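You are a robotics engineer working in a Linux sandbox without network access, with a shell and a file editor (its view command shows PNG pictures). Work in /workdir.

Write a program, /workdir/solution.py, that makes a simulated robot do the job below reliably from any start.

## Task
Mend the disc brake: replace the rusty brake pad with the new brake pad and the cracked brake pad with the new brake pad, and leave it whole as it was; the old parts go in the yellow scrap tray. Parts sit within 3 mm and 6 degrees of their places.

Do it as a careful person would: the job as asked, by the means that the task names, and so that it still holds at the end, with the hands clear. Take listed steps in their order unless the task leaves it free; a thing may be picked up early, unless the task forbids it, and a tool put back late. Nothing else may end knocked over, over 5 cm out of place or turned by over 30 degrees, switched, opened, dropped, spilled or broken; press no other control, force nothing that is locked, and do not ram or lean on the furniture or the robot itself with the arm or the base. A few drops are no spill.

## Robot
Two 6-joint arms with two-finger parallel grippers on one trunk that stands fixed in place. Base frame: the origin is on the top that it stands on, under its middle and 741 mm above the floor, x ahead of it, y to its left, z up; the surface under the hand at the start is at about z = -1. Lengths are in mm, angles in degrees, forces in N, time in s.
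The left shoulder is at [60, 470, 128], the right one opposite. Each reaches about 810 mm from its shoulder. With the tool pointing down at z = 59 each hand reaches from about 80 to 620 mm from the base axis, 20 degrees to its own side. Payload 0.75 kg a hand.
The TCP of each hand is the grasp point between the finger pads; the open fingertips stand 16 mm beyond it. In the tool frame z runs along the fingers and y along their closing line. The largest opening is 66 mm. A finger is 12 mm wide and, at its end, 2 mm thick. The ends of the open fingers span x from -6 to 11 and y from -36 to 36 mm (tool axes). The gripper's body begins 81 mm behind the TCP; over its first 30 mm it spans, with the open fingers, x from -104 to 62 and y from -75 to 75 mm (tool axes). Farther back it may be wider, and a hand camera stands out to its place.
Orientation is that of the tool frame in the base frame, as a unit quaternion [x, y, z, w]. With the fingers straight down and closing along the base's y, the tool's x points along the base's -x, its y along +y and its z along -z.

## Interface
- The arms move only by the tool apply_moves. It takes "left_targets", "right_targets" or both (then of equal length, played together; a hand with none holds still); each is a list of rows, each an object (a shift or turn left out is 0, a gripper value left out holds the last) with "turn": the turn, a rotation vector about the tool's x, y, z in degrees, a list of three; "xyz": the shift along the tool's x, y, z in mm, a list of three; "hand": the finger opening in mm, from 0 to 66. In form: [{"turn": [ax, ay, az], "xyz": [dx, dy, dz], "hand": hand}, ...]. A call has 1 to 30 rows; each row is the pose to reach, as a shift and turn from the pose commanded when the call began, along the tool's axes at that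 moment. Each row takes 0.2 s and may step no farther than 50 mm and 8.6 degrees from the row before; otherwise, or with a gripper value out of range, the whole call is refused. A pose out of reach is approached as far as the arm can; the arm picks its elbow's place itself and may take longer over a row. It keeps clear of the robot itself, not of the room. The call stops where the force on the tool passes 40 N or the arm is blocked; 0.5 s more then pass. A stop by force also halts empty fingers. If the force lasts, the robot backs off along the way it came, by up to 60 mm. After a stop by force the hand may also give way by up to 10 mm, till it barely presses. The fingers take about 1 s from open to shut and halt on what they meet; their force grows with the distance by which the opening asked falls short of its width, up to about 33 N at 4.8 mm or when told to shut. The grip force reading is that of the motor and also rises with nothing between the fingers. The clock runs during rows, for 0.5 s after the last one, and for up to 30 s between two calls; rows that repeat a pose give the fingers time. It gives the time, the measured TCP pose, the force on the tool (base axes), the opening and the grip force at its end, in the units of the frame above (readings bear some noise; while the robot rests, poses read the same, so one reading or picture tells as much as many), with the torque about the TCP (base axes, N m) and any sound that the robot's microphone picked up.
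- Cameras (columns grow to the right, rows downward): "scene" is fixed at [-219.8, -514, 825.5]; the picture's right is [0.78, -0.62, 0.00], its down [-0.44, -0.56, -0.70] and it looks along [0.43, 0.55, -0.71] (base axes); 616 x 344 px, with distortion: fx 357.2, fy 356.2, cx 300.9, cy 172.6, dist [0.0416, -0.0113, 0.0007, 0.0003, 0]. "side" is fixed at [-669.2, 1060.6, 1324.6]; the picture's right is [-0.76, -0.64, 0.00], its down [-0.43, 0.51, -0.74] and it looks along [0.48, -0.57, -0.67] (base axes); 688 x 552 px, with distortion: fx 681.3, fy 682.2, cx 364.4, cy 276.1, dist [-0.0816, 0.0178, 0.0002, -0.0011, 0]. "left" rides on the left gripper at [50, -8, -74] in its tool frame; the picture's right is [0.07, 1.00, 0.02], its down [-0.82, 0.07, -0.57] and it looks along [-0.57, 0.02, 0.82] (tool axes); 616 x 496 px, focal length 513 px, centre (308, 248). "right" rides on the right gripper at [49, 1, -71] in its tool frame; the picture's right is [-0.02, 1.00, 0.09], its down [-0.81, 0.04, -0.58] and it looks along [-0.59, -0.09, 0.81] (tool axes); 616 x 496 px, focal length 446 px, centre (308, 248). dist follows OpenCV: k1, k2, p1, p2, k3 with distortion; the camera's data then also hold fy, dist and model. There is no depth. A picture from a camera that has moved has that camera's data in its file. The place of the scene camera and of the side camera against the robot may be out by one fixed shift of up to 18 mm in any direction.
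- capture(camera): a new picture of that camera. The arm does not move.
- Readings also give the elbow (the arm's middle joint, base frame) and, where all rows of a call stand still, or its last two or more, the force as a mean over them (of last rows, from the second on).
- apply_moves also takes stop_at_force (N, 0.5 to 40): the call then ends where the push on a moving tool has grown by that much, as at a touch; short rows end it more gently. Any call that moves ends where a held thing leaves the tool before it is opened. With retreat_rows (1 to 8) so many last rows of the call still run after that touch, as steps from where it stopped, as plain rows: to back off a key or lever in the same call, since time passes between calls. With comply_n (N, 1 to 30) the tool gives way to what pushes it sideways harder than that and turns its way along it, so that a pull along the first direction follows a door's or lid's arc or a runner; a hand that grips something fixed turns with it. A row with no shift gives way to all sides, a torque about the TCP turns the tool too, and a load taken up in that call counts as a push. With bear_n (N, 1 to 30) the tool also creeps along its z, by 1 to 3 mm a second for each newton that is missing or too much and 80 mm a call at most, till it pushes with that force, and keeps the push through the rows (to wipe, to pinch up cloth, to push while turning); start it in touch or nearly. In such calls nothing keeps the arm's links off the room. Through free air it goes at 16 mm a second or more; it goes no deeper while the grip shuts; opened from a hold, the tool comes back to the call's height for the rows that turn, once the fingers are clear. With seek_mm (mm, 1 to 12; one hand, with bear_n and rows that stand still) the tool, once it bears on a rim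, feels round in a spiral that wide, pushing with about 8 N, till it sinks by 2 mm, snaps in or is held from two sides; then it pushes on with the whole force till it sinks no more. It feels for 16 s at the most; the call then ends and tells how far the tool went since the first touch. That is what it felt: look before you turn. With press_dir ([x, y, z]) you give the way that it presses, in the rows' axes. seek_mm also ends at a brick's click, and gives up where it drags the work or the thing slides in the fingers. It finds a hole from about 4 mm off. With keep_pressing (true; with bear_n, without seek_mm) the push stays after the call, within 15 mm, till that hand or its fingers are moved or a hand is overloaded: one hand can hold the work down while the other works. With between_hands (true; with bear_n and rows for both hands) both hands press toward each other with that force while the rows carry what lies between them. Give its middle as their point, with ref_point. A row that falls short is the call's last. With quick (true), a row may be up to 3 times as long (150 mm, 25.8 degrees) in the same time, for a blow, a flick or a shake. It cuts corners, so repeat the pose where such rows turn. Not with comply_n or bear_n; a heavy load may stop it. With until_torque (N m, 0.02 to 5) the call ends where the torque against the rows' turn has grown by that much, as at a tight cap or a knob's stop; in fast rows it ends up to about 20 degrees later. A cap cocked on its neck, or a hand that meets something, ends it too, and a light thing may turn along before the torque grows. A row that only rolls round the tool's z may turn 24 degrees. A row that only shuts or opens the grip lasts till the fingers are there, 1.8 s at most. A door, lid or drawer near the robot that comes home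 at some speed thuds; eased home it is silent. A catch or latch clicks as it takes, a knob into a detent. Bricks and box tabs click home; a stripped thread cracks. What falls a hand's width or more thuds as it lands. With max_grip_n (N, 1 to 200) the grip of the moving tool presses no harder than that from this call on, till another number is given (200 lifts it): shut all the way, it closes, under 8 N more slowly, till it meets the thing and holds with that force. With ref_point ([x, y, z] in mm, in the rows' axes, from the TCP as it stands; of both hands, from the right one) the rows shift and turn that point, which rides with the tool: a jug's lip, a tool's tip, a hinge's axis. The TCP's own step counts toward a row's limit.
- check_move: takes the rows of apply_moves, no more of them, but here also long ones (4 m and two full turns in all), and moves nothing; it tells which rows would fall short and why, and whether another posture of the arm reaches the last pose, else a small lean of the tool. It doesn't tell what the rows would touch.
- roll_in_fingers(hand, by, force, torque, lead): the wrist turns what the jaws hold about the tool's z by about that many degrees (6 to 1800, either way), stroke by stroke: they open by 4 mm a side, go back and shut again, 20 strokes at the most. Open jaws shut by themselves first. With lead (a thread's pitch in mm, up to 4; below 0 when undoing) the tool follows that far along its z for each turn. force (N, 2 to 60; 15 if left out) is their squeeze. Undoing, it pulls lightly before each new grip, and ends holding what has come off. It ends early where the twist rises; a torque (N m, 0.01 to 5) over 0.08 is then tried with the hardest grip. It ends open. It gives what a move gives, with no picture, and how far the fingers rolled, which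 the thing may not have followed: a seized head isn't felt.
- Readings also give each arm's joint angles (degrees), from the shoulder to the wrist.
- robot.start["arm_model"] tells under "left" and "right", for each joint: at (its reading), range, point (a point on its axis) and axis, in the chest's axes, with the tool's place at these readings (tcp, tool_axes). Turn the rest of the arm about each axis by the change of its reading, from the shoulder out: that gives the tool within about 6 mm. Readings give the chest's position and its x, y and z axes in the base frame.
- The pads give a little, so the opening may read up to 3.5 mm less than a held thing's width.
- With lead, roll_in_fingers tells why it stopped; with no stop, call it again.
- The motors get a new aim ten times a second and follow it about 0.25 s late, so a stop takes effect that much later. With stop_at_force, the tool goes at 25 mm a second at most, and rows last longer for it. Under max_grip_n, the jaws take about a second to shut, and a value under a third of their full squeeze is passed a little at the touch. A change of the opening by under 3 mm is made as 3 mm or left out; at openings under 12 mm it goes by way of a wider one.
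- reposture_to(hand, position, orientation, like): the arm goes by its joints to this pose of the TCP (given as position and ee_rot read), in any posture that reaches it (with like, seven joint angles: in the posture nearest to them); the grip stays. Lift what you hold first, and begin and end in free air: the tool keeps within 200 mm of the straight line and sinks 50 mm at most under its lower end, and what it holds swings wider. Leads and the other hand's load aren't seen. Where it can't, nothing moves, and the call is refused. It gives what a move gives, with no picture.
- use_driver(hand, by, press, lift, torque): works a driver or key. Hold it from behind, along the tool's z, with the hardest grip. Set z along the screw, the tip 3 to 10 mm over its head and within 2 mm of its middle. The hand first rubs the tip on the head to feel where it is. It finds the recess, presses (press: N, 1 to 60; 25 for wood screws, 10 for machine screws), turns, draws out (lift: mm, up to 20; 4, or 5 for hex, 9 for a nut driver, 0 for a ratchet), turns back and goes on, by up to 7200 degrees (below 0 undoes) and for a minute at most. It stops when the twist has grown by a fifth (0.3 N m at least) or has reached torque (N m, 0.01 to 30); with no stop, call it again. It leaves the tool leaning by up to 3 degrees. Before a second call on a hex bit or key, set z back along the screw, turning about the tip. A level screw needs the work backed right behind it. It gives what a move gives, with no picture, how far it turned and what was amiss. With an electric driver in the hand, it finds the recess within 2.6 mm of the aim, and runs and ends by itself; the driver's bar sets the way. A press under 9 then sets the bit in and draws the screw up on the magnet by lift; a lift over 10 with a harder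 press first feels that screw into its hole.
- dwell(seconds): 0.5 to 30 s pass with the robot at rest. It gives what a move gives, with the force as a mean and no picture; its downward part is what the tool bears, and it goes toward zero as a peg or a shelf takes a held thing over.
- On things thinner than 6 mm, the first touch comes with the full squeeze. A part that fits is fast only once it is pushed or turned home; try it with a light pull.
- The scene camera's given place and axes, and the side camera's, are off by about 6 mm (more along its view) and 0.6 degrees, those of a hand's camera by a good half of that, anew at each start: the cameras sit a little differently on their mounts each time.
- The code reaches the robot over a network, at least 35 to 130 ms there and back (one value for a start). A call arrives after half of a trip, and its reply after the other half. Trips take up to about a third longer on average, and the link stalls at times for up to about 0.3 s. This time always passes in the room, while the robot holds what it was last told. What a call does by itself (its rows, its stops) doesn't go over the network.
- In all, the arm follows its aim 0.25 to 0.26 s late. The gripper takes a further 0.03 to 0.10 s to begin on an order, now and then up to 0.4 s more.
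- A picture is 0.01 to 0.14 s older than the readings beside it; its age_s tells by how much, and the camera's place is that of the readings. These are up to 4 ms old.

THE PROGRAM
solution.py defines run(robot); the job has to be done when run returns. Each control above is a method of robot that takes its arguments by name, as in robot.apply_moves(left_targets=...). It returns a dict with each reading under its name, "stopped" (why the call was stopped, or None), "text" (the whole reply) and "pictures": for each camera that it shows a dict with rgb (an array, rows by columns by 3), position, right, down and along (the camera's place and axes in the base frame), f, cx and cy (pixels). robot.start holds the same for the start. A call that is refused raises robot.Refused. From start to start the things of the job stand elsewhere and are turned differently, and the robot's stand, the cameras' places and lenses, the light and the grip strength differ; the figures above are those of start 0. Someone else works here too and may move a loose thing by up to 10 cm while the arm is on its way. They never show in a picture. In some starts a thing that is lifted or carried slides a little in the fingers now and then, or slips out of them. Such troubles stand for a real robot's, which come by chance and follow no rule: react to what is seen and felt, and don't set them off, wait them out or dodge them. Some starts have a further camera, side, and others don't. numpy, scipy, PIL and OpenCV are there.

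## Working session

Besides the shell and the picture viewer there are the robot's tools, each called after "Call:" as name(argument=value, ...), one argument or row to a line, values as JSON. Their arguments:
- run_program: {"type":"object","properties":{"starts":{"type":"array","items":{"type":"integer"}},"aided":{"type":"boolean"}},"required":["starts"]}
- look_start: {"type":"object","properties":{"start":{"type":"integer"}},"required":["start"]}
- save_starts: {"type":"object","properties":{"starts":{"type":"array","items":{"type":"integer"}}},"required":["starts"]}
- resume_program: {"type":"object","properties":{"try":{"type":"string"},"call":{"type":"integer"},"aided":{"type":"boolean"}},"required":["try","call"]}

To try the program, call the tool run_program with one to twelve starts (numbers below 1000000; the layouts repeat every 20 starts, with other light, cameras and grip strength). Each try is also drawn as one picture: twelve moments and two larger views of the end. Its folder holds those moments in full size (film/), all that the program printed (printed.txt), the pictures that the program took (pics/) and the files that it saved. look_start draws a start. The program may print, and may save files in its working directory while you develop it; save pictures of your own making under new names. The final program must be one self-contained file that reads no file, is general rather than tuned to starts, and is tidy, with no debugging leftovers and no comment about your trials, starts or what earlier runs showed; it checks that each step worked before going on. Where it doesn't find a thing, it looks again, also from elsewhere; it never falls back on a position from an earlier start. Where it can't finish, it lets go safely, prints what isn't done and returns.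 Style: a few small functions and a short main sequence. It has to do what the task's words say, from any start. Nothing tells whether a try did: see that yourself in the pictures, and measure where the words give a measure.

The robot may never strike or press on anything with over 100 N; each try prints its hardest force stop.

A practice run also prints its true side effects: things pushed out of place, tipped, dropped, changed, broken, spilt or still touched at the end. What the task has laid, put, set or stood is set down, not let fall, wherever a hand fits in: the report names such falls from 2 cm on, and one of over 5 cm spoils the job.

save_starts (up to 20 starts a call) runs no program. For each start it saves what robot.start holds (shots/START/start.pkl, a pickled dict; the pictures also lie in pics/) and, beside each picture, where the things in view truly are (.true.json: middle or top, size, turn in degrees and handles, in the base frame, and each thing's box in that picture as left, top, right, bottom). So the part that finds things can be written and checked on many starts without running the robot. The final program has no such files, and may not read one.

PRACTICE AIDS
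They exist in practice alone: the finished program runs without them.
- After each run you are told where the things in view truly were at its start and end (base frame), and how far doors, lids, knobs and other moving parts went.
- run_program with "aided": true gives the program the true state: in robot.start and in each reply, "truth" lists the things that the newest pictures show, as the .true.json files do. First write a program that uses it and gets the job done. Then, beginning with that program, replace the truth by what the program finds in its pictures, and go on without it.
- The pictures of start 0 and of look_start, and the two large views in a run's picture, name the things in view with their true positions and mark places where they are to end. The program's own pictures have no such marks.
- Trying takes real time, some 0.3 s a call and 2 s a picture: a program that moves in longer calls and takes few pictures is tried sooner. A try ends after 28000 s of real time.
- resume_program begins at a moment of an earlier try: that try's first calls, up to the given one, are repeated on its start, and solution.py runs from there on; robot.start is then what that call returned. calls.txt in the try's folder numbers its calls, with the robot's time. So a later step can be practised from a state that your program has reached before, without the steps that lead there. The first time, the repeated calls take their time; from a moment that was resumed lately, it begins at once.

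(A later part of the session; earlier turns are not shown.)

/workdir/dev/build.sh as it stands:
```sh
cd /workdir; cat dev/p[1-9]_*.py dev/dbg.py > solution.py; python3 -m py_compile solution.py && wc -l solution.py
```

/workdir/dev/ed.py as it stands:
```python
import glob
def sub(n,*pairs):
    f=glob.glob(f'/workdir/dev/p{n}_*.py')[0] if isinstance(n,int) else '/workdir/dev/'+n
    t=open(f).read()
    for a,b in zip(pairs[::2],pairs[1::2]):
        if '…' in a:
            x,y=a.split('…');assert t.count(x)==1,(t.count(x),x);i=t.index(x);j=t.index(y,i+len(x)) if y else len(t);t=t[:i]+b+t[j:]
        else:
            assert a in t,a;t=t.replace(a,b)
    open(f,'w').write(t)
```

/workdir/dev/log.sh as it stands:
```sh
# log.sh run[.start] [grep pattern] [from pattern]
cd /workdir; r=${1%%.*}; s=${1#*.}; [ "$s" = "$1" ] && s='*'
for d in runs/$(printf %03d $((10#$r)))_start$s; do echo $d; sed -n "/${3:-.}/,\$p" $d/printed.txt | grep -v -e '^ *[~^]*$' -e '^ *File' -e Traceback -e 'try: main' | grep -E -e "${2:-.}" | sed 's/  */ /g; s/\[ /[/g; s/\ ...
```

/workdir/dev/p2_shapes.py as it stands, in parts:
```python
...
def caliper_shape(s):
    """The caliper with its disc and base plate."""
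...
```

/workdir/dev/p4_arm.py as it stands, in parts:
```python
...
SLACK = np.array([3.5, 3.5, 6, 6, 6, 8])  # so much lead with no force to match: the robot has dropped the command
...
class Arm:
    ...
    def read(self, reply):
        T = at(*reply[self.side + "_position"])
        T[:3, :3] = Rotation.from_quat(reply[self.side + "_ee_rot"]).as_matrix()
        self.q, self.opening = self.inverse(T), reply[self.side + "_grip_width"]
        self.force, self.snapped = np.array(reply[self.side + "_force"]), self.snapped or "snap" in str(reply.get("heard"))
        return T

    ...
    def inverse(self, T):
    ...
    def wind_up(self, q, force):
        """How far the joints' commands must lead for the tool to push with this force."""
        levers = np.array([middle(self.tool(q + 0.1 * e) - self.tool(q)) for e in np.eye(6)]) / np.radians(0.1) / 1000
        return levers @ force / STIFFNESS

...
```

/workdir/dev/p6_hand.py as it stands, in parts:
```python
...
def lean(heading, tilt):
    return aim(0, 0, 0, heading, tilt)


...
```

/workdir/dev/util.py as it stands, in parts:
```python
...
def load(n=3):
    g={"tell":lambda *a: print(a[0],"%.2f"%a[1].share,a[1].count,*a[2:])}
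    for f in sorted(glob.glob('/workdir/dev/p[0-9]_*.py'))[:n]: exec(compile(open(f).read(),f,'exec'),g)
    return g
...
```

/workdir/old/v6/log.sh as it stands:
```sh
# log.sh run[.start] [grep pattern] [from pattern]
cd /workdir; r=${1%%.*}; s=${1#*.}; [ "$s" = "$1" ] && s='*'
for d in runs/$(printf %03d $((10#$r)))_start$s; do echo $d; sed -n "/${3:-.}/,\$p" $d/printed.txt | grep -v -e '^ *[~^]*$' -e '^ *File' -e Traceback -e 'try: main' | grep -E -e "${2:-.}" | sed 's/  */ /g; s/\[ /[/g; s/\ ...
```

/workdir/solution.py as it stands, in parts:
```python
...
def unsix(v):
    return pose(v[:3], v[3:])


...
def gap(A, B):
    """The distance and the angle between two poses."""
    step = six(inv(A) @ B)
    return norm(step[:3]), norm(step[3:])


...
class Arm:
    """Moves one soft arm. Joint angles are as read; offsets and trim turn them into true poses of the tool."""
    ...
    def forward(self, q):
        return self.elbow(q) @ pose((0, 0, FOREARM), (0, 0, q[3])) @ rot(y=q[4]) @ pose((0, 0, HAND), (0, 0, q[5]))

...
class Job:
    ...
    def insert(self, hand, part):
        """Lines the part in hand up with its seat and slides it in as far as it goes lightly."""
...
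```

```bash
cd /workdir && bash dev/log.sh 040.1020 'Setback|at call|grasp|!!|tray' | head -70; bash dev/log.sh 040.1025 'Setback|at call|grasp|!!|tray' | head -50; cat dev/tray.py
```

```text
runs/040_start1020
grasp pad cover 0 0 5 off [0.7 -0.5 0.4 -0.2 0.3 0.4] opening 46.2 46.6
 !! call 54 pop 
 !! call 69 stopped in row 14 (right hand): the held thing left the tool; the commanded pose is now th thud 
 !! slack 69 [3.4 7.8 24.9 -16.5 -34.5 37.8]
Setback: the pad cover left the fingers.
 at call 69
grasp pad cover 0 6 5 off [-0.6 -0.2 -0.1 0.1 -0 -0] opening 45.8 46.6
grasp pad cover 0 7 5 off [-1.6 -0.1 0.6 -0.1 -0.5 0.7] opening 45.8 46.6
grasp pad cover 0 3 5 off [-1.4 -1 -1.3 0.2 -0.2 0] opening 45.6 46.6
grasp pad pin 0 0 5 off [1.6 0.4 -0.6 0.7 0.3 0] opening 16.0 16.8
grasp pad pin 0 0 5 off [-2.5 -0.3 -0.3 0.2 -1.1 0.2] opening 7.0 7.1
 !! call 260 pop 
tray [116.6 255.9] [143.4 176.6] 14
tray [115.5 255.4] [141.7 176.6] 14
grasp rusty pad 0 1 5 off [-0.5 -0.1 0.9 -0.3 -0.2 0.4] opening 3.6 4.4
tray [115.9 255.6] [145.6 177.9] 14
tray [137.6 267.8] [139.6 176.6] 7
grasp cracked pad 0 0 5 off [1 -0.3 1.2 0.4 0.2 -0.5] opening 3.6 4.4
tray [138 269.9] [142.6 180.9] 7
tray [137.9 268.6] [140.4 176.9] 7
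grasp new rear pad 0 1 5 off [0.5 -0.1 2.9 0.1 -0.1 -0] opening 3.6 4.4
grasp new front pad 0 0 5 off [0.8 -1.9 1.8 0.3 -0.2 0] opening 3.6 4.4
grasp pad pin 1 0 5 off [-0.4 1.6 -2.5 -0.3 -0.2 0.2] opening 4.2 7.1
 !! call 663 snap 
grasp pad cover 0 7 5 off [2.4 0.3 -0.2 -0.2 0.5 1.6] opening 46.0 46.6
grasp pad cover 0 3 5 off [-0 0.5 -0.5 -0.3 0.2 -0.1] opening 45.6 46.6
Setback: the pad cover has moved.
 at call 761
grasp pad cover 0 7 5 off [-0.9 -1 1.6 0.1 0 0.2] opening 46.0 46.6
grasp pad cover 0 3 5 off [1.5 1.4 0.3 -0.1 0.6 -0.1] opening 46.2 46.6
grasp pad cover 0 0 5 off [-1 0.2 -0.2 -0.3 -0.5 0] opening 46.2 46.6
 !! call 933 snap 
The brake is mended, and the old pads are in the scrap tray.
runs/040_start1025
grasp pad cover 0 0 5 off [-2 -0 0.6 -0.3 0.1 -0.2] opening 46.7 46.8
 !! call 50 pop 
grasp pad pin 0 0 5 off [-0.2 -0.1 -1.1 0.3 -0.3 0] opening 16.3 16.9
grasp pad pin 0 0 5 off [-0.8 -0.6 0.4 0.1 -0.4 0] opening 7.2 7.1
 !! call 146 pop 
tray [300.6 149.8] [184.6 153.6] 78
tray [299.1 149.9] [183.4 155.5] 78
grasp rusty pad 0 3 5 off [3.5 1.5 0.8 -0.2 0.7 0.5] opening 3.4 4.5
tray [300 151.] [186.4 153.8] 77
tray [298.5 149.2] [182.8 154.3] 78
grasp cracked pad 0 4 3 off [1.1 1.4 -0 -0.3 0.3 -0.3] opening 3.4 4.5
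tray [300.1 150] [186.2 153.8] 77
 !! beyond range [-90.7 22.3 105.7 58.9 88 -82]
tray [299.2 148.5] [183.4 154.3] 78
grasp new rear pad 0 1 5 off [0.3 0.4 0.9 -0.3 -0.3 0] opening 3.8 4.5
grasp new front pad 0 0 5 off [1.6 -0.1 1.9 0 0.3 0.2] opening 3.4 4.5
grasp pad pin 0 0 5 off [-0.3 2.8 2.3 -0.3 -0.4 0.4] opening 4.2 7.1
 !! call 516 stopped in row 3 (right hand): the arm was blocked (hand on something outside); the comman 
 !! slack 516 [-7.8 -0.5 0.2 -2.3 1.1 -0.5]
 !! call 520 snap 
 !! slack 525 [0.8 -3.5 2.7 -1.1 -3.6 0.4]
Setback: the left arm was stopped.
 at call 525
Setback: the pad cover has moved.
 at call 547
grasp pad cover 0 0 5 off [0.6 2.5 0.5 -0.3 0.3 -0.6] opening 46.7 46.8
 !! call 641 snap 
The brake is mended, and the old pads are in the scrap tray.
import pickle,numpy as np,sys,glob
from scipy.spatial.transform import Rotation as R
np.set_printoptions(precision=1,suppress=True,linewidth=200)
for d in sys.argv[1:]:
    LOG,_=pickle.load(open(f'runs/{d}/log.pkl','rb'))
    last=None;ln=0
    for e in LOG:
        tr=e['r'].get('truth')
        if not tr: continue
        for t in (tr if isinstance(tr,list) else sum(tr.values(),[])):
            if t.get('name')=='scrap tray':
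                p=np.r_[t['centre'],t['yaw']]
                if last is not None and abs(p-last).max()>2: print(d,ln,e['n'],last,p)
                last,ln=p,e['n']
```

```bash
cd /workdir && python3 dev/tray.py 040_start1020; cat dev/calls.py; cat dev/raw.py; for d in runs/0{37,39,40}_*; do [ -f $d/log.pkl ] && python3 dev/tray.py $(basename $d); done
```

```text
040_start1020 188 702 [112. 254.  16. -76.] [136. 268.  16. -83.]
import sys;sys.path.insert(0,'dev')
from util import *
d=rundir(sys.argv[1]);L,F=pickle.load(open(d+'/log.pkl','rb'))
for e in L:
    if int(sys.argv[2])<=e['n']<=int(sys.argv[3]):
        if e['name']!='apply_moves': print(e['n'],e['name'],e['kw']);continue
        k=list(e['kw'])[0];s=k.split('_')[0];r=e['r']
        print(e['n'],s,len(e['kw'][k]),r[s+'_position'],'F',r[s+'_force'],r[s+'_grip_width'],[round(x) for i,x in enumerate(r[s+'_joint angles']) if i!=2],' '.join(l for l in e['text'].split('\n') if not l.startswith(('left','right','chest','time','stops so')))[:300])
import sys;sys.path.insert(0,'dev')
from util import *
d=rundir(sys.argv[1]);k=float(sys.argv[3]);a,b=map(int,sys.argv[4:6])
L,F=pickle.load(open(d+'/log.pkl','rb'))
files=dict(zip([e['n'] for e in L if e['name']=='capture'],sorted((f for f in glob.glob(d+'/pics/*.png') if '/000_' not in f),key=lambda f:int(f.split('/')[-1].split('_')[0]))))
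ns=[n for n in files if a<=n<=b]
tile([cv2.resize(cv2.imread(files[n])[...,::-1],None,fx=k,fy=k,interpolation=cv2.INTER_AREA).copy() for n in ns],cols=int(sys.argv[2]),labels=[str(n) for n in ns])
040_start1020 188 702 [112. 254.  16. -76.] [136. 268.  16. -83.]
```

```bash
cd /workdir && bash dev/log.sh 040.1020 '.' 'grasp rusty' | head -30 | cut -c1-200; python3 dev/calls.py 040.1020 296 345 | cut -c1-170
```

```text
runs/040_start1020
grasp rusty pad 0 1 5 off [-0.5 -0.1 0.9 -0.3 -0.2 0.4] opening 3.6 4.4
0.0/2.9 1.2/7.1 1.7/11.7 1.9/14.4 3.2/18.1 3.9/24.2 3.3/31.0 2.3/35.6 2.5/43.7 1.2/46.9 4.0/51.2 
tray [115.9 255.6] [145.6 177.9] 14
0.0/3.6 2.0/9.2 1.0/15.7 0.0/21.1 
tray [137.6 267.8] [139.6 176.6] 7
344 recognise [-0.4 -2.7 -2.4 -1.7 -1.7 1.5] share 0.85 516 fill 0.95 rusty pad 40 0 merit 186 [158.6 265.9 7.6] [-1 0 0.]
346 recognise [-3.4 6.2 0 1.2 -1.7 0.8] share 0.74 516 fill 0.93 rusty pad 40 0 merit 129 [159.4 266.1 12.6] [-1 0 -0.]
346 confirm [-0 -0.2 0.2 -0 -0.1 -0] share 0.70 516 fill 0.93 125 [158.2 266.3 10.5] [-1 0 -0.]
 both 0.75
 sunk -1.6
349 anchor [0.1 -0.4 -0.1 -0.2 -0.1 -0.1] share 0.81 746 
0.0/10.7 0.0/21.1 0.0/4.7 1.0/8.5 
grasp cracked pad 0 0 5 off [1 -0.3 1.2 0.4 0.2 -0.5] opening 3.6 4.4
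0.0/2.7 1.3/6.4 2.1/11.2 2.2/15.9 2.3/18.7 3.6/24.0 3.4/30.0 2.9/37.2 1.6/41.2 2.2/47.7 
tray [138 269.9] [142.6 180.9] 7
0.0/6.5 0.0/12.0 0.0/14.6 2.0/18.2 2.0/19.7 2.0/20.1 2.0/20.2 
tray [137.9 268.6] [140.4 176.9] 7
405 recognise [0.7 -0.8 1.4 -4.1 -1.2 -4.7] share 0.80 661 fill 0.76 cracked pad 40 0 merit 179 [104.5 274.7 12] [1 -0 0.1]
407 recognise [0.1 5.9 -4.8 1.6 1.7 -5.9] share 0.79 615 fill 0.83 cracked pad 40 0 merit 178 [103.1 273.8 7.7] [1 0 -0.]
407 confirm [-0.2 0.2 -0.4 -0.3 -0.2 -0.3] share 0.80 615 fill 0.82 182 [104.4 273.4 9.9] [1 0 -0.]
 both 0.81
 sunk 1.0
410 recognise [-4.1 -6.2 3.4 -0.1 -0.2 -4.6] share 0.86 398 fill 0.92 new rear pad 40 0 merit 169 [221.3 -261.4 53.3] [0 -0 1.]
412 recognise [-3.2 -3.3 -1.1 0.2 -0.2 -4.6] share 0.86 450 fill 0.91 new rear pad 40 0 merit 185 [219.6 -261 51.8] [0 0 1.]
412 confirm [-0.3 0.2 -0.3 0.1 0.2 0.1] share 0.87 462 fill 0.90 185 [221 -262.1 54.7] [0 0 1.]
 both 0.86
 sunk -5.3
418 look_closer [-0.1 -1.4 0.1 0.1 -0.1 -0.1] share 0.94 123 
 close 0.0 0.9769860588625803 [220.6 -263.4 54.4]
296 left 1 [153.1, -9.2, 213.0] F [1.3, -2.6, -0.8] 26.0 [79, 10, 84, 1, 63, 2] 
297 left 1 [152.8, -8.9, 214.8] F [0.1, -2.0, -2.1] 26.0 [79, 10, 83, 1, 64, 2] 
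298 left 2 [152.5, -7.9, 204.5] F [1.9, -4.2, 1.3] 26.0 [79, 10, 85, 1, 62, 2] 
299 left 2 [152.8, -8.5, 193.4] F [-0.3, -0.5, 2.8] 26.0 [79, 10, 87, 1, 60, 2] 
300 left 1 [153.6, -8.1, 192.7] F [-0.9, 4.0, -0.3] 26.0 [79, 10, 87, 0, 60, 2] 
301 left 1 [153.5, -7.6, 188.8] F [1.1, -4.7, 1.7] 26.0 [79, 10, 88, 0, 59, 2] 
302 left 1 [152.3, -7.8, 188.9] F [-1.6, -0.3, -2.7] 26.0 [79, 10, 88, 1, 59, 2] 
303 left 1 [152.1, -9.6, 191.8] F [0.6, -2.2, -0.4] 26.0 [79, 10, 87, 1, 59, 2] 
304 left 1 [152.7, -7.1, 189.6] F [2.3, -6.6, 1.0] 26.0 [79, 10, 88, 1, 59, 2] 
305 left 1 [151.7, -8.0, 191.3] F [-1.0, 5.4, -2.5] 26.0 [79, 10, 88, 1, 59, 2] 
306 left 2 [152.0, -9.2, 187.7] F [0.1, -1.1, 2.1] 26.0 [79, 10, 88, 1, 58, 2] 
307 left 2 [152.0, -8.3, 184.5] F [0.2, -4.2, 1.4] 26.0 [79, 10, 89, 1, 58, 2] 
308 left 1 [152.4, -8.7, 184.7] F [0.4, -2.6, 0.5] 26.0 [79, 10, 89, 1, 58, 2] 
309 left 5 [152.6, -9.1, 184.9] F [-0.1, -0.6, 0.6] 3.6 [79, 10, 89, 0, 58, 2] 
310 left 2 [152.0, -9.2, 187.8] F [0.0, 0.2, -3.0] 3.6 [79, 10, 88, 0, 58, 2] 
311 left 2 [152.0, -10.2, 192.0] F [-0.1, 0.9, -4.3] 3.6 [79, 10, 87, 0, 59, 2] 
312 left 2 [152.0, -10.1, 196.6] F [-0.8, 3.0, -4.5] 3.6 [79, 10, 86, 0, 60, 2] 
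313 left 2 [152.1, -10.4, 199.3] F [0.7, 1.2, -2.2] 3.6 [79, 10, 86, 0, 61, 2] 
314 left 2 [152.2, -10.7, 203.0] F [-1.4, 2.2, -4.9] 3.6 [79, 10, 85, 0, 61, 2] 
315 left 3 [152.3, -11.1, 209.1] F [-0.1, 0.5, -3.8] 3.6 [79, 10, 85, 0, 62, 2] 
316 left 3 [152.0, -11.4, 215.9] F [-0.4, 1.4, -4.2] 3.6 [79, 10, 84, 0, 63, 2] 
317 left 3 [151.8, -10.8, 220.5] F [0.0, -1.7, -4.7] 3.6 [79, 9, 83, 0, 64, 2] 
318 left 3 [152.5, -11.1, 228.6] F [0.0, 2.6, -4.6] 3.6 [79, 9, 81, 0, 65, 2] 
319 left 2 [151.7, -10.8, 231.8] F [-1.7, 3.9, -3.2] 3.6 [79, 9, 81, 0, 66, 2] 
320 left 1 [152.4, -11.3, 236.1] F [-0.9, 2.2, -3.6] 3.6 [79, 9, 80, 0, 66, 2] 
321 left 1 [152.5, -11.3, 236.2] F [-0.4, 0.4, -0.8] 3.6 [79, 9, 80, 0, 66, 2] 
322 left 3 [152.5, -11.2, 263.0] F [-1.1, 6.8, -4.7] 3.6 [79, 10, 74, 0, 72, 2] 
323 left 13 [216.0, 362.2, 327.9] F [0.9, -2.1, 2.1] 3.6 [42, -28, 98, -7, 111, -84] 
324 capture {'camera': 'left'}
325 left 3 [179.0, 297.5, 324.3] F [-0.3, 0.1, 1.2] 3.6 [62, -24, 95, -7, 111, -78] 
326 capture {'camera': 'left'}
327 left 4 [119.3, 258.1, 324.0] F [-0.3, 3.2, -4.8] 3.6 [79, -20, 92, -6, 113, -55] 
328 capture {'camera': 'left'}
329 left 14 [158.4, 248.3, 148.6] F [0.3, -0.4, 0.3] 3.6 [57, 12, 104, 12, 113, -97] 
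330 left 2 [156.2, 249.2, 97.7] F [0.5, -5.8, 14.4] 5.0 [57, 17, 109, 12, 104, -98] 
331 left 1 [153.1, 249.6, 95.1] F [-1.3, -5.7, 13.8] 5.6 [57, 17, 109, 12, 104, -98] 
332 left 1 [152.9, 250.2, 93.3] F [-1.3, -6.0, 13.4] 6.0 [57, 18, 109, 12, 104, -99] 
333 left 1 [153.2, 250.2, 92.5] F [-4.2, -1.4, 10.0] 6.0 [57, 18, 110, 12, 104, -98] 
334 left 2 [151.5, 249.9, 88.9] F [-2.0, -4.9, 13.3] 6.8 [57, 18, 110, 13, 103, -98] 
335 left 3 [151.9, 249.1, 83.3] F [-2.5, -2.3, 11.9] 8.0 [57, 19, 110, 13, 102, -98] 
336 left 3 [151.9, 250.4, 76.8] F [-3.2, -2.7, 12.2] 8.4 [57, 20, 110, 12, 101, -98] 
337 left 2 [151.8, 250.6, 71.4] F [-2.8, -2.5, 10.1] 8.6 [57, 20, 111, 12, 100, -98] 
338 left 1 [151.7, 250.8, 71.6] F [-2.9, 2.6, 3.6] 4.0 [57, 20, 111, 12, 100, -98] 
339 left 5 [153.5, 250.1, 69.9] F [-2.2, 2.0, 0.8] 48.8 [57, 20, 111, 12, 100, -98] 
340 left 4 [176.0, 229.5, 104.9] F [-1.8, 2.3, -0.7] 48.8 [56, 20, 102, 12, 108, -98] 
341 left 9 [186.7, 303.7, 319.6] F [0.7, -2.1, 3.1] 65.8 [59, -24, 96, -7, 110, -81] 
342 capture {'camera': 'left'}
343 left 6 [159.8, 338.2, 221.7] F [0.8, -1.8, 2.7] 65.8 [55, -35, 122, -2, 96, -40] 
344 capture {'camera': 'left'}
345 left 13 [267.0, 273.2, 221.4] F [-3.5, 2.2, -3.2] 65.8 [41, -12, 104, 4, 91, -128] 
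```

```bash
cd /workdir && python3 dev/raw.py 040.1020 3 0.7 324 346 && ls runs/040_start1020 runs/040_start1020/film
```

```text
runs/040_start1020:
calls.txt
film
film.png
log.pkl
pics
printed.txt
solution.py

runs/040_start1020/film:
00_0s.png
01_50s.png
02_87s.png
03_157s.png
04_217s.png
05_344s.png
06_467s.png
07_685s.png
08_800s.png
09_987s.png
10_1157s.png
11_1382s.png
```

View /workdir/pics/a.png

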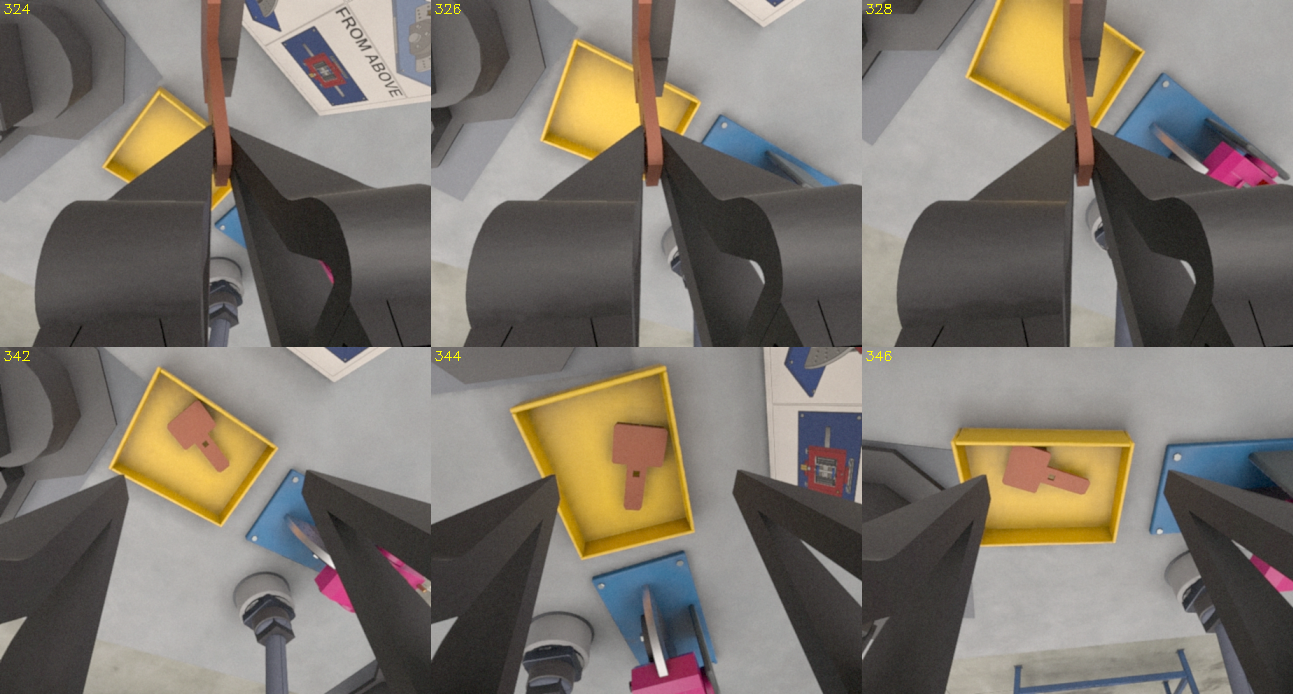

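```bash
cd /workdir && cat dev/where.py; python3 dev/where.py 040.1020 rusty 280 350 | head -20; python3 - <<'E'
import pickle
L,F=pickle.load(open('runs/040_start1020/log.pkl','rb'))
for e in L:
    if e['n'] in (324,326,328,342): print(e['n'], list(e['r'].keys())[-4:], str(e['r'].get('truth'))[:600])
E
sed -n 1,200p dev/p2_shapes.py | grep -n -A14 'def pad_shape'
```

```text
import pickle,sys
r,s=sys.argv[1].split('.');name=sys.argv[2];a,b=map(int,sys.argv[3:5])
LOG,_=pickle.load(open(f'/workdir/runs/{int(r):03d}_start{s}/log.pkl','rb'))
seen=[]
for e in LOG:
    if a<=e['n']<=b:
        for t in e['r'].get('truth') or []:
            if name in t['name'] and 'centre' in t:
                k=t['centre']+[t['yaw']/3,t['tilt']/3]
                if not any(max(abs(x-y) for x,y in zip(k,o))<4 for o in seen[-2:]):
                    seen.append(k); print(e['n'],t['centre'],'yaw',t['yaw'],'tilt',t['tilt'],t['foot_top_z'])
324 ['stopped', 'taken', 'truth'] []
326 ['stopped', 'taken', 'truth'] []
328 ['stopped', 'taken', 'truth'] []
342 ['stopped', 'taken', 'truth'] []
119:def pad_shape(s):
120-    x = (-19.73, -15.26)
121-    tab = slab(x, [(10.7, -2.3), (10.7, 50.8), (7.8, 54.9)])
122-    back = slab(x, [(25.4, -1.3), (27.3, -3.2), (27.3, -38.5), (25.4, -40.5)])
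123-    lining = box((x[1], -5.6), 26.4, (-39.5, -5.4))
124-    hole = [([(a, y, z + 8.6) for y, z, _ in square(3.9, 3.9, 0)[0]], (k, 0, 0)) for a, k in zip(x, (-1, 1))]
125-    groove = [([(-5.6, y, -39.5), (-5.6, y, -5.4)], (1, 0, 0)) for y in (-0.8, 0.8)]
126-    return Shape([tab, back, lining], lines=hole + groove, scale=s, step=1.0, seams=False)
127-
128-
```

```bash
cd /workdir && cat > /tmp/pf.py <<'E'
import glob,re,numpy as np
for d in sorted(glob.glob('runs/03[5-9]_*')+glob.glob('runs/04*')):
    t=open(d+'/printed.txt').read().split('\n')
    b=[l for l in t if l.startswith('brake')]
    if not b: continue
    v=[float(x) for x in re.findall(r'-?\d+\.?\d*',b[0])[:6]]
    out=[];cur=None
    for l in t:
        if l.startswith('grasp'):
            cur=[] if 'pad pin' in l else None
            if cur is not None: out.append(cur)
            if 'rusty' in l: break
        m=re.match(r' +shove (\d+) ([\d.]+) (-?[\d.]+) .*\[([^\]]*)\] [\d.]+$',l)
        if m and cur is not None:
            F=[float(x) for x in m[4].split()]
            cur.append(F[0])
    print(d[5:], int(v[0]),int(v[1]),int(v[5]), [(round(max(c,default=0)),round(np.median(c or [0]))) for c in out][:4], sum('was blocked' in l for l in t))
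E
python3 /tmp/pf.py
```

```text
037_start1002 233 -95 -14 [(20, 8), (17, 4)] 0
037_start1004 270 1 -12 [(14, 6), (13, 2)] 0
037_start1005 274 -110 -8 [(19, 8), (18, 3)] 0
037_start1011 302 -65 -3 [(18, 10), (19, 4)] 0
037_start1012 251 -30 -13 [(16, 9), (12, 2)] 0
037_start1014 204 -5 2 [(17, 8), (16, 2)] 0
037_start1015 302 -17 9 [(22, 13), (22, 10), (3, 0)] 0
037_start1016 276 0 -10 [(16, 6), (17, 7)] 0
037_start1019 324 3 0 [(13, 10), (16, 3)] 0
037_start1021 231 -26 10 [(16, 9), (15, 2)] 0
037_start1023 324 24 3 [(19, 12), (20, 6)] 8
037_start81 232 -26 10 [(23, 11), (24, 8)] 1
039_start1000 165 -9 10 [(12, 8), (12, 1)] 0
039_start1003 324 24 3 [(17, 11), (20, 7)] 1
039_start1006 257 17 13 [(17, 8), (18, 4)] 0
039_start1007 214 -19 -1 [(21, 9), (19, 4)] 10
039_start1008 319 32 6 [(12, 9), (14, 3)] 0
039_start1009 291 8 -6 [(18, 8), (20, 6)] 0
039_start1010 206 5 8 [(18, 8), (17, 1)] 0
039_start1013 312 48 12 [(20, 14), (20, 7)] 0
039_start1015 302 -17 9 [(22, 14), (23, 8)] 0
039_start1017 338 -9 2 [(22, 13), (22, 6)] 0
039_start1018 265 -119 -4 [(22, 12), (20, 4)] 0
039_start63 324 23 3 [(14, 11), (14, 2)] 0
040_start1020 164 -9 10 [(18, 10), (16, 2)] 0
040_start1022 233 -94 -14 [(14, 7), (11, 2)] 0
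040_start1024 270 1 -12 [(20, 6), (18, 5)] 12
040_start1025 274 -110 -8 [(20, 10), (22, 4)] 1
040_start1026 257 18 13 [(14, 7), (13, 2)] 0
040_start1027 215 -19 -1 [(20, 9), (18, 2)] 0
040_start1028 319 32 6 [(26, 12), (24, 16), (3, 1), (24, 14)] 50
040_start1031 302 -65 -3 [(24, 12), (28, 8)] 0
040_start1037 338 -9 2 [(24, 13), (27, 10)] 0
040_start63 324 23 3 [(12, 8), (15, 4)] 0
```

```bash
cd /workdir && bash dev/log.sh 040.1028 'Setback|at call|grasp|inspect |shove|!! slack|!! call.*(force|snap|short)|beyond' 'grasp new front' | grep -v 'slack [0-9]* \[-\(7\|8\|9\|1[0-9]\)\.' | tr '\n' '|' | cut -c1-3800
```

```text
runs/040_start1028|grasp new front pad 0 0 5 off [-0.9 2.4 0.3 -0.5 -0.2 -1] opening 4.1 4.6| !! slack 701 [-0.3 -4.6 6.5 -0 -4.9 -1.4]|Setback: the right arm was stopped.| at call 701| !! slack 710 [0.5 3.8 -4 -0.4 3.7 1]|Setback: the right arm was stopped.| at call 710|0.0/7.3 0.0/14.5 0.0/14.7 2.0/14.8 2.0/14.8 0.0/9.1 0.0/17.4 3.0/26.7 0.0/6.5 |grasp new front pad 0 0 5 off [-0.5 2.4 -0.4 -0.6 -0 0.4] opening 4.1 4.6|0.0/0.6 0.2/2.5 1.2/9.4 0.0/13.2 0.3/15.7 1.6/22.3 0.8/26.3 1.3/30.1 2.0/35.1 1.9/38.3 2.8/40.8 4.2/41.0 6.7/41.3 8.0/41.3 8.0/41.3 |825 inspect [-0.5 -0.7 0.2 0.1 0.1 -0] share 0.90 421 fill 0.88 new front pad [-0.5 -0.6 0.2 0.1 0.1 -0]|0.0/8.6 0.0/17.9 3.0/25.8 0.0/6.1 0.0/9.8 0.6/10.1 2.0/10.2 2.0/10.1 |grasp pad pin 0 0 5 off [-0.9 4.7 2.6 -1 -0.2 0.2] opening 4.8 7.4|0.0/1.4 0.0/5.0 0.1/9.5 0.0/16.8 0.0/20.7 0.3/27.0 0.0/30.7 0.4/32.2 1.4/32.6 2.8/33.1 4.1/33.4 5.5/37.4 5.8/39.2 6.7/40.1 7.9/40.2 8.0/40.4 8.0/40.4 0.0/4.4 0.8/4.5 2.3/4.7 3.8/4.7 5.3/4.9 6.8/4.7 8.4/5.0 9.8/5.0 11.4/5.7 12.7/5.7 14.2/5.8 15.7/7.5 16.8/8.5 18.0/10.8 18.8/13.7 |19.5/16.1 |20.2/16.3 |21.7/16.7 |23.1/17.5 |24.3/18.4 |25.7/18.5 |27.2/19.9 |28.3/20.3 |29.6/21.1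 |31.0/21.6 |32.3/23.7 |33.3/25.4 |34.0/26.3 |34.0/27.0 |34.0/29.6 |34.0/31.3 |34.0/32.5 |34.0/34.4 |34.0/35.4 |34.0/36.7 |34.0/37.3 | !! call 955 stopped in row 5 (right hand): the arm was blocked (hand on something outside); the comman snap |34.0/39.2 |963 inspect [-0.3 0.4 0 0.1 0 -0.1] share 0.75 699 fill 0.86 pad pin [-0.3 0.3 0 0.1 0 -0.1]|0.0/10.0 0.0/19.2 3.0/26.0 0.0/6.6 |grasp pad cover 0 0 5 off [0.6 4.7 -0.8 -1.4 0.9 0.3] opening 48.5 48.6| !! beyond range [57 42.8 11.5 16.9 103.8 -33.4]|0.0/-0.8 0.1/3.5 0.0/7.1 0.8/9.9 0.0/16.7 0.0/22.5 0.0/28.4 0.0/33.7 0.0/39.1 0.0/45.4 0.0/51.3 0.0/53.0 1.7/56.2 2.9/56.5 5.4/56.5 8.0/56.7 8.0/56.8 0.0/3.4 0.8/6.6 1.7/6.9 4.2/7.2 6.8/7.7 | !! call 1064 snap |9.2/8.5 |1074 inspect [0.3 -0.1 0.1 0.3 -0.3 0] share 0.87 634 fill 0.77 pad cover [0.4 -0.1 0.1 0.3 -0.3 0]|
```

```bash
cd /workdir && python3 dev/calls.py 040.1028 694 712 | cut -c1-330; python3 - <<'E'
import pickle
L,F=pickle.load(open('runs/040_start1028/log.pkl','rb'))
for e in L:
    if e['n'] in (701,710): print(e['n'], e['text'][:900]); print(e['kw'])
E
```

```text
694 right 1 [300.1, -230.9, 107.0] F [-3.1, -2.3, -1.1] 25.5 [32, -6, 125, 29, 52, -82] 
695 right 2 [300.2, -229.9, 104.3] F [0.2, 0.7, 2.1] 25.5 [32, -6, 126, 30, 51, -82] 
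696 right 2 [298.6, -231.0, 101.5] F [1.0, 1.6, 2.3] 25.5 [32, -6, 126, 30, 50, -83] 
697 right 1 [298.1, -231.1, 101.4] F [0.2, 0.3, -0.9] 25.5 [32, -6, 126, 30, 50, -84] 
698 right 5 [298.1, -231.1, 101.4] F [2.1, 0.1, 0.6] 4.1 [32, -6, 126, 30, 50, -84] 
699 right 4 [296.8, -232.3, 132.1] F [1.0, -0.8, -3.6] 4.1 [32, -9, 123, 28, 56, -80] 
700 right 14 [306.8, 33.4, 312.5] F [-4.2, -7.5, -7.5] 4.1 [59, 35, 25, 14, 96, -33] 
701 right 1 [308.1, 34.9, 306.2] F [5.4, 9.6, 3.9] 4.1 [59, 36, 25, 15, 96, -33] 
702 left 1 [222.4, 285.4, 324.7] F [0.1, 0.7, -4.0] 65.9 [50, -25, 96, -1, 99, 0] 
703 right 1 [304.5, 25.6, 314.5] F [6.0, 8.5, 4.2] 4.1 [58, 30, 34, 15, 92, -35] 
704 right 1 [302.3, 26.6, 314.1] F [-0.9, -2.3, -4.3] 4.1 [59, 30, 34, 15, 92, -34] 
705 right 1 [302.7, 28.2, 315.2] F [5.4, 7.9, 4.3] 4.1 [59, 30, 34, 15, 91, -34] 
706 right 1 [299.8, 29.1, 313.9] F [0.9, 1.0, -0.9] 4.1 [59, 30, 34, 15, 92, -34] 
707 right 1 [301.7, 28.8, 314.6] F [3.1, 5.3, 3.0] 4.1 [59, 30, 34, 16, 91, -34] 
708 right 1 [300.0, 28.5, 312.6] F [-2.3, -5.6, -5.4] 4.1 [59, 30, 34, 15, 92, -35] 
709 right 1 [299.0, 27.6, 314.0] F [-3.5, -6.0, -5.3] 4.1 [59, 30, 34, 16, 92, -35] 
710 right 1 [299.3, 27.6, 315.0] F [-3.5, -6.9, -6.5] 4.1 [59, 30, 34, 16, 92, -35] 
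711 left 5 [221.9, 286.1, 326.3] F [0.6, -0.7, 1.0] 65.9 [50, -25, 96, -1, 99, 0] 
712 left 5 [214.8, 294.1, 376.0] F [-2.1, 2.9, -4.0] 65.9 [50, -23, 84, -1, 109, 0] 
701 time_s: 933.5
left_position: [223.6, 286.2, 324.5]
left_ee_rot: [0.413, 0.907, -0.028, 0.078]
left_force: [1.4, -2.9, 3.5]
left_wrist_torque: [-0.02, -0.07, 0.06]
left_grip_width: 65.9
left_grip_force: 0.1
left_joint angles: [49.0, -24.6, 0.0, 95.9, -0.8, 99.3, -0.2]
left_elbow: [13.0, 524.0, 425.9]
right_position: [308.1, 34.9, 306.2]
right_ee_rot: [0.724, -0.649, -0.162, -0.167]
right_force: [5.4, 9.6, 3.9]
right_wrist_torque: [-0.09, 0.01, -0.05]
right_grip_width: 4.1
right_grip_force: 28.4
right_joint angles: [58.7, 35.7, 0.0, 24.9, 14.6, 96.2, -33.0]
right_elbow: [176.0, -279.0, 336.9]
right joints allow a turn about the tool's z of: [200.0, -140.0]
chest position: [-0.0, -0.1, 127.8]
chest axes: [[1.0, 0.0, 0.0], [0.0, 1.0, 0.0], [0.0, 0.0, 1.0]]
stops so far: 30, the hardest at 45 N
{'right_targets': [{'xyz': [2.6994816009240026, -1.2131862177805033, -5.5965147762616425], 'turn': [-0.23891983955485577, -0.45466468292233825, -0.4885476507256994]}]}
710 time_s: 940.8
left_position: [222.5, 285.5, 324.8]
left_ee_rot: [0.414, 0.906, -0.025, 0.08]
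left_force: [-1.2, 1.3, -3.6]
left_wrist_torque: [-0.03, -0.03, -0.1]
left_grip_width: 65.9
left_grip_force: 0.1
left_joint angles: [49.7, -24.7, 0.0, 95.9, -1.3, 99.3, 0.3]
left_elbow: [13.9, 524.0, 426.0]
right_position: [299.3, 27.6, 315.0]
right_ee_rot: [0.728, -0.64, -0.173, -0.176]
right_force: [-3.5, -6.9, -6.5]
right_wrist_torque: [-0.04, 0.04, -0.02]
right_grip_width: 4.1
right_grip_force: 27.9
right_joint angles: [58.8, 30.0, 0.0, 33.8, 15.6, 92.0, -34.7]
right_elbow: [165.0, -297.9, 357.9]
right joints allow a turn about the tool's z of: [210.0, -140.0]
chest position: [-0.0, -0.1, 127.8]
chest axes: [[1.0, 0.0, 0.0], [0.0, 1.0, 0.0], [0.0, 0.0, 1.0]]
stops so far: 30, the hardest at 45 N
{'right_targets': [{'xyz': [-0.6390239509047149, -0.7123609651787888, 1.5099288619946378], 'turn': [-0.011271170515426579, -0.10516610811680481, 0.03894798284687468]}]}
```

```bash
cd /workdir && cat > /tmp/sl.py <<'E'
import glob,re,pickle,os,sys,numpy as np
sys.path.insert(0,'/workdir')
import solution as S
np.set_printoptions(precision=1,suppress=True,linewidth=200)
A=S.Arm.__new__(S.Arm); A.shoulder=np.zeros(3)
for d in sorted(glob.glob('runs/0[234]*_*')):
    if not os.path.exists(d+'/log.pkl'): continue
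    t=open(d+'/printed.txt').read()
    ms=re.findall(r'!! slack (\d+) \[([^\]]*)\]',t)
    if not ms: continue
    L,_=pickle.load(open(d+'/log.pkl','rb')); L={e['n']:e for e in L}
    for n,s in ms:
        e=L[int(n)]
        if e['r']['stopped']: continue
        side=list(e['kw'])[0].split('_')[0]; q=np.delete(e['r'][side+'_joint angles'],2); s=np.array([float(x) for x in s.split()])
        print(d[5:],n,side,q.round(),s,np.array(S.gap(A.forward(q+s),A.forward(q))),'short' in e['text'])
E
python3 /tmp/sl.py | tail -40
```

```text
022_start2 194 left [ 54. -36. 169. -47.   9.  61.] [-1.  -1.2 -0.2 -7.7  1.2  6.7] [12.3  2.8] False
023_start19 555 right [  62.   45.   30.   -3.  106. -120.] [-0.7 -2.5  3.5  0.4 -1.4  0. ] [9.3 0.8] False
024_start22 343 left [ 96.  51.  33. -47.  83. -73.] [-2.3  6.1  5.4  8.5 -1.2 13.2] [115.8  15.1] True
024_start22 347 left [ 97.  49.  34. -46.  84. -74.] [-3.7 -3.1 -3.4  0.3  0.3  0.8] [65.2  8.2] True
024_start22 356 left [ 98.  45.  34. -46.  86. -75.] [-2.4  0.5 -3.5  2.   4.3  2.8] [25.3  7.8] True
024_start22 359 left [ 98.  45.  34. -46.  86. -75.] [-3.1 -6.7  3.   2.3  2.   0.6] [58.4  5.8] True
024_start22 362 left [ 98.  45.  34. -46.  86. -75.] [-3.  -6.5  3.1  2.2  1.9  0.6] [56.   5.5] True
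024_start22 755 left [ 45.  13.  85.  51.  67. -79.] [ 1.9 -2.7  3.6 -1.5 -1.5  2.3] [20.   1.9] False
024_start22 865 left [ 69.  28.  38.  13. 105. -38.] [-0.3  3.3 -4.2 -1.2  3.5  0.4] [12.2  3. ] False
024_start25 776 right [ 29. -37. 148.  -3.  83. -14.] [ 0.7  3.1  3.7 -0.5 -5.7 -1.6] [24.7  3. ] False
024_start28 239 left [-71. -25. 144.  17.  87.   1.] [ 11.7  14.9   7.9  -7.8 -14.8 -29.9] [81.4 40. ] True
024_start28 254 left [-71. -26. 144.  17.  86.   5.] [ 10.8  14.9   7.9  -7.8 -13.7 -27.3] [80.6 37.2] True
024_start28 270 left [-71. -27. 144.  17.  86.   6.] [ 11.1  14.3   8.1  -8.  -13.8 -27. ] [80.6 37.3] True
024_start28 286 left [-70. -27. 144.  17.  86.   5.] [ 11.1  14.8   7.6  -7.6 -13.2 -27.7] [79.1 37.7] True
027_start46 160 right [70. 11. 96. 20. 52. 43.] [-4.4 -0.8  0.3 -0.6 -1.2 -0.5] [40.   4.6] False
027_start46 161 right [ 79.   8. 101.  22.  50.  45.] [-4.8 -0.1 -0.5 -1.8 -1.6  0.6] [46.2  5.9] False
028_start49 881 right [  63.   41.   31.    4.  108. -110.] [ 0.3 -1.1  3.6 -0.4 -0.3  0.4] [11.   2.3] False
028_start59 617 right [  62.   46.   28.   -3.  107. -120.] [-0.2 -1.1  3.8  0.5 -0.3  0.7] [11.7  2.5] False
030_start70 302 left [ 97.  20.  64. -37.  92. -50.] [-1.7 -1.1  3.4  1.9 -4.7  8.1] [15.   8.5] False
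030_start70 348 left [ 92.  14.  63. -24.  92. -46.] [-3.   4.2  0.3  4.4  0.7  8.7] [42.9 11.9] False
030_start74 599 right [ 95.  18. 112. -41.  71. -24.] [ 4.1 -3.6 -4.4  4.9  5.1 -5.5] [51.5  4.5] True
030_start74 628 right [ 48. -27.  97.   4.  98.  -3.] [ 3.6  1.3 -3.  -1.6  0.4  2. ] [16.5  2. ] False
032_start70 572 left [90. 35. 42. -8. 99. 58.] [-0.5 -3.6  4.8 -2.  -4.2 -0.5] [15.2  3.6] False
032_start78 735 right [ 59. -27.  98.  -6.  98.   4.] [-7.4  2.9 -3.2  2.8  0.  -1.7] [26.3  5.3] False
032_start78 766 left [ 68.  20.  47.  -2. 111.   3.] [-0.2 -4.4  3.2 -0.9 -3.2 -0.4] [20.6  4.5] False
040_start1025 525 left [ 66.  27.  43.  10.  96. -37.] [ 0.8 -3.5  2.7 -1.1 -3.6  0.4] [19.   4.4] False
040_start1028 701 right [ 59.  36.  25.  15.  96. -33.] [-0.3 -4.6  6.5 -0.  -4.9 -1.4] [13.6  3.2] False
040_start1028 710 right [ 59.  30.  34.  16.  92. -35.] [ 0.5  3.8 -4.  -0.4  3.7  1. ] [18.5  3.7] False
```

```bash
cd /workdir && cat > /tmp/sl2.py <<'E'
import glob,re,pickle,os,sys,numpy as np
sys.path.insert(0,'/workdir')
import solution as S
from scipy.spatial.transform import Rotation as R
np.set_printoptions(precision=1,suppress=True,linewidth=200)
rows=[]
for d in sorted(glob.glob('runs/03[79]_*')+glob.glob('runs/040_*')):
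    if not os.path.exists(d+'/log.pkl'): continue
    t=open(d+'/printed.txt').read()
    ms=set(map(int,re.findall(r'!! slack (\d+) ',t)))
    L,_=pickle.load(open(d+'/log.pkl','rb'))
    for side,y in (('left',470),('right',-470)):
        A=S.Arm.__new__(S.Arm); A.shoulder=np.array([60.,y,128]); A.side=side; A.snapped=False; A.offsets=np.zeros(6); A.trim=np.eye(4)
        cmd=None; last=None
        for e in L:
            if e['name']!='apply_moves': continue
            if side+'_targets' not in e['kw']:
                if cmd is None: cmd=A.read(e['r'])
                continue
            T=A.read(e['r'])
            if cmd is None: break
            r=e['kw'][side+'_targets'][-1]; cmd=cmd@S.unsix(np.r_[r['xyz'],r['turn']])
            if e['n'] in ms: cmd=T; continue
            g=S.gap(cmd,A.forward(A.q-A.wind_up(A.q,A.force)))
            rows.append((g[0],g[1],*S.gap(cmd,T),d[5:],e['n'],A.q.round(),A.force))
print(len(rows))
for k in (0,1):
    for r in sorted(rows,key=lambda r:-r[k])[:8]: print(np.array(r[:4]),*r[4:])
print(np.percentile([r[:2] for r in rows],[50,99,99.9],axis=0))
E
python3 /tmp/sl2.py; grep -o 'shoulder[^\n]*' dev/p4_arm.py | head -2
```

```text
14031
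[24.3  3.1 31.6  4. ] 040_start1025 146 [ 65.  -7. 118.  12.  47.  66.] [ 2.7 -2.2 -0.1]
[24.   4.1 17.4  2.5] 039_start1009 422 [ 57.  18.  69.  16.  70. -29.] [5.  5.8 1.6]
[23.   4.1 17.6  2.3] 039_start1009 412 [ 57.  18.  69.  17.  70. -29.] [4.  7.7 1.8]
[22.5  2.  47.6  4.5] 039_start1013 137 [64. 21. 83. 20. 58. 42.] [ 7.4  2.5 -0.2]
[22.4  4.1 17.7  2.6] 039_start1009 484 [ 61.  17.  68.  14.  73. -25.] [4.1 6.1 1.3]
[22.2  3.9 60.8  6.2] 039_start1009 235 [67. 12. 95. 13. 45. 68.] [19.9  5.8  2.1]
[22.1  3.6 13.4  1.6] 037_start1023 602 [ 57.  28.  61.  14.  74. -37.] [5.2 6.9 2.1]
[22.1  3.7 13.5  1.5] 037_start1023 601 [ 57.  28.  59.  14.  76. -36.] [5.  7.3 2.6]
[18.7  4.2 10.5  1.4] 037_start1019 595 [ 69.  36.  43. -23.  94.  65.] [ 4.5 11.   3.3]
[18.4  4.2 10.1  1.2] 039_start1003 603 [ 70.  39.  41. -19.  93.  65.] [ 4.1 11.1  3.2]
[24.   4.1 17.4  2.5] 039_start1009 422 [ 57.  18.  69.  16.  70. -29.] [5.  5.8 1.6]
[23.   4.1 17.6  2.3] 039_start1009 412 [ 57.  18.  69.  17.  70. -29.] [4.  7.7 1.8]
[22.4  4.1 17.7  2.6] 039_start1009 484 [ 61.  17.  68.  14.  73. -25.] [4.1 6.1 1.3]
[20.5  4.1 11.3  1.4] 040_start63 615 [ 69.  38.  45. -20.  91.  66.] [ 3.8 10.2  3.2]
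[21.8  4.1 14.6  1.7] 037_start1023 570 [ 57.  29.  49.  13.  84. -34.] [5.8 8.6 3.2]
[17.3  4.  59.7  6.4] 040_start1020 228 [ 86.  19.  76.  -1.  83. -15.] [16.8  9.1  5.4]
[[ 5.4  1.2]
 [17.7  3.5]
 [21.4  4. ]]
shoulder = self.chest + robot.start["arm_model"][side]["poi
shoulder, (0, 0, q[0])) @ rot(y=q[1]) @ pose((UPPER_ARM[0], 0, UPPER_ARM[1]), (0, q[2], 0))
```

```bash
cd /workdir/dev && cat > /tmp/e.py <<'E'
from ed import sub
sub(4,'''SLACK = np.array([3.5, 3.5, 6, 6, 6, 8])  # so much lead with no force to match: the robot has dropped the command''',
'''SLACK = np.array([33, 7])  # so many mm or degrees of lead with no force to match: the robot has dropped the command''',
'''            slack = (self.inverse(chunk[-1]) - self.q + self.wind_up(self.q, self.force) + 180) % 360 - 180
            if reply["stopped"] or (abs(slack) > SLACK).any():
                print('  !! slack', self.robot.n, slack) #D''',
'''            slack = gap(chunk[-1], self.forward(self.q - self.wind_up(self.q, self.force)))
            if reply["stopped"] or (slack > SLACK).any():
                print('  !! slack', self.robot.n, np.array(slack)) #D''')
sub(6,'''    tugs = [((-52, 0, 16), lean(90, 0), 17, 22), pinches[6]]''',
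'''    tugs = [((-52, 0, 16), lean(90, 0), 17, 22), ((-52, -2.2, 15.6), lean(90, 20), 17, 22), pinches[6]]''')
sub(7,'''        self.brake, self.scale, self.table, self.caliper = brake, s, brake[2, 3] - 136 * s, caliper_shape(s)''',
'''        self.brake, self.table, self.caliper = brake, brake[2, 3] - 136 * s, caliper_shape(s)
        self.scale = s #D''',
'(34 * side, -14 * k, 0)','(31 * side, -14 * k, 0)')
E
PYTHONPATH=. python3 /tmp/e.py && cd .. && bash dev/build.sh && grep -n -A4 'def gap' dev/p1_geom.py; python3 -c "
import numpy as np
print(((1.0,8.0) > np.array([33,7])).any())"
```

```text
1359 solution.py
61:def gap(A, B):
62-    """The distance and the angle between two poses."""
63-    step = six(inv(A) @ B)
64-    return norm(step[:3]), norm(step[3:])
65-
True
```

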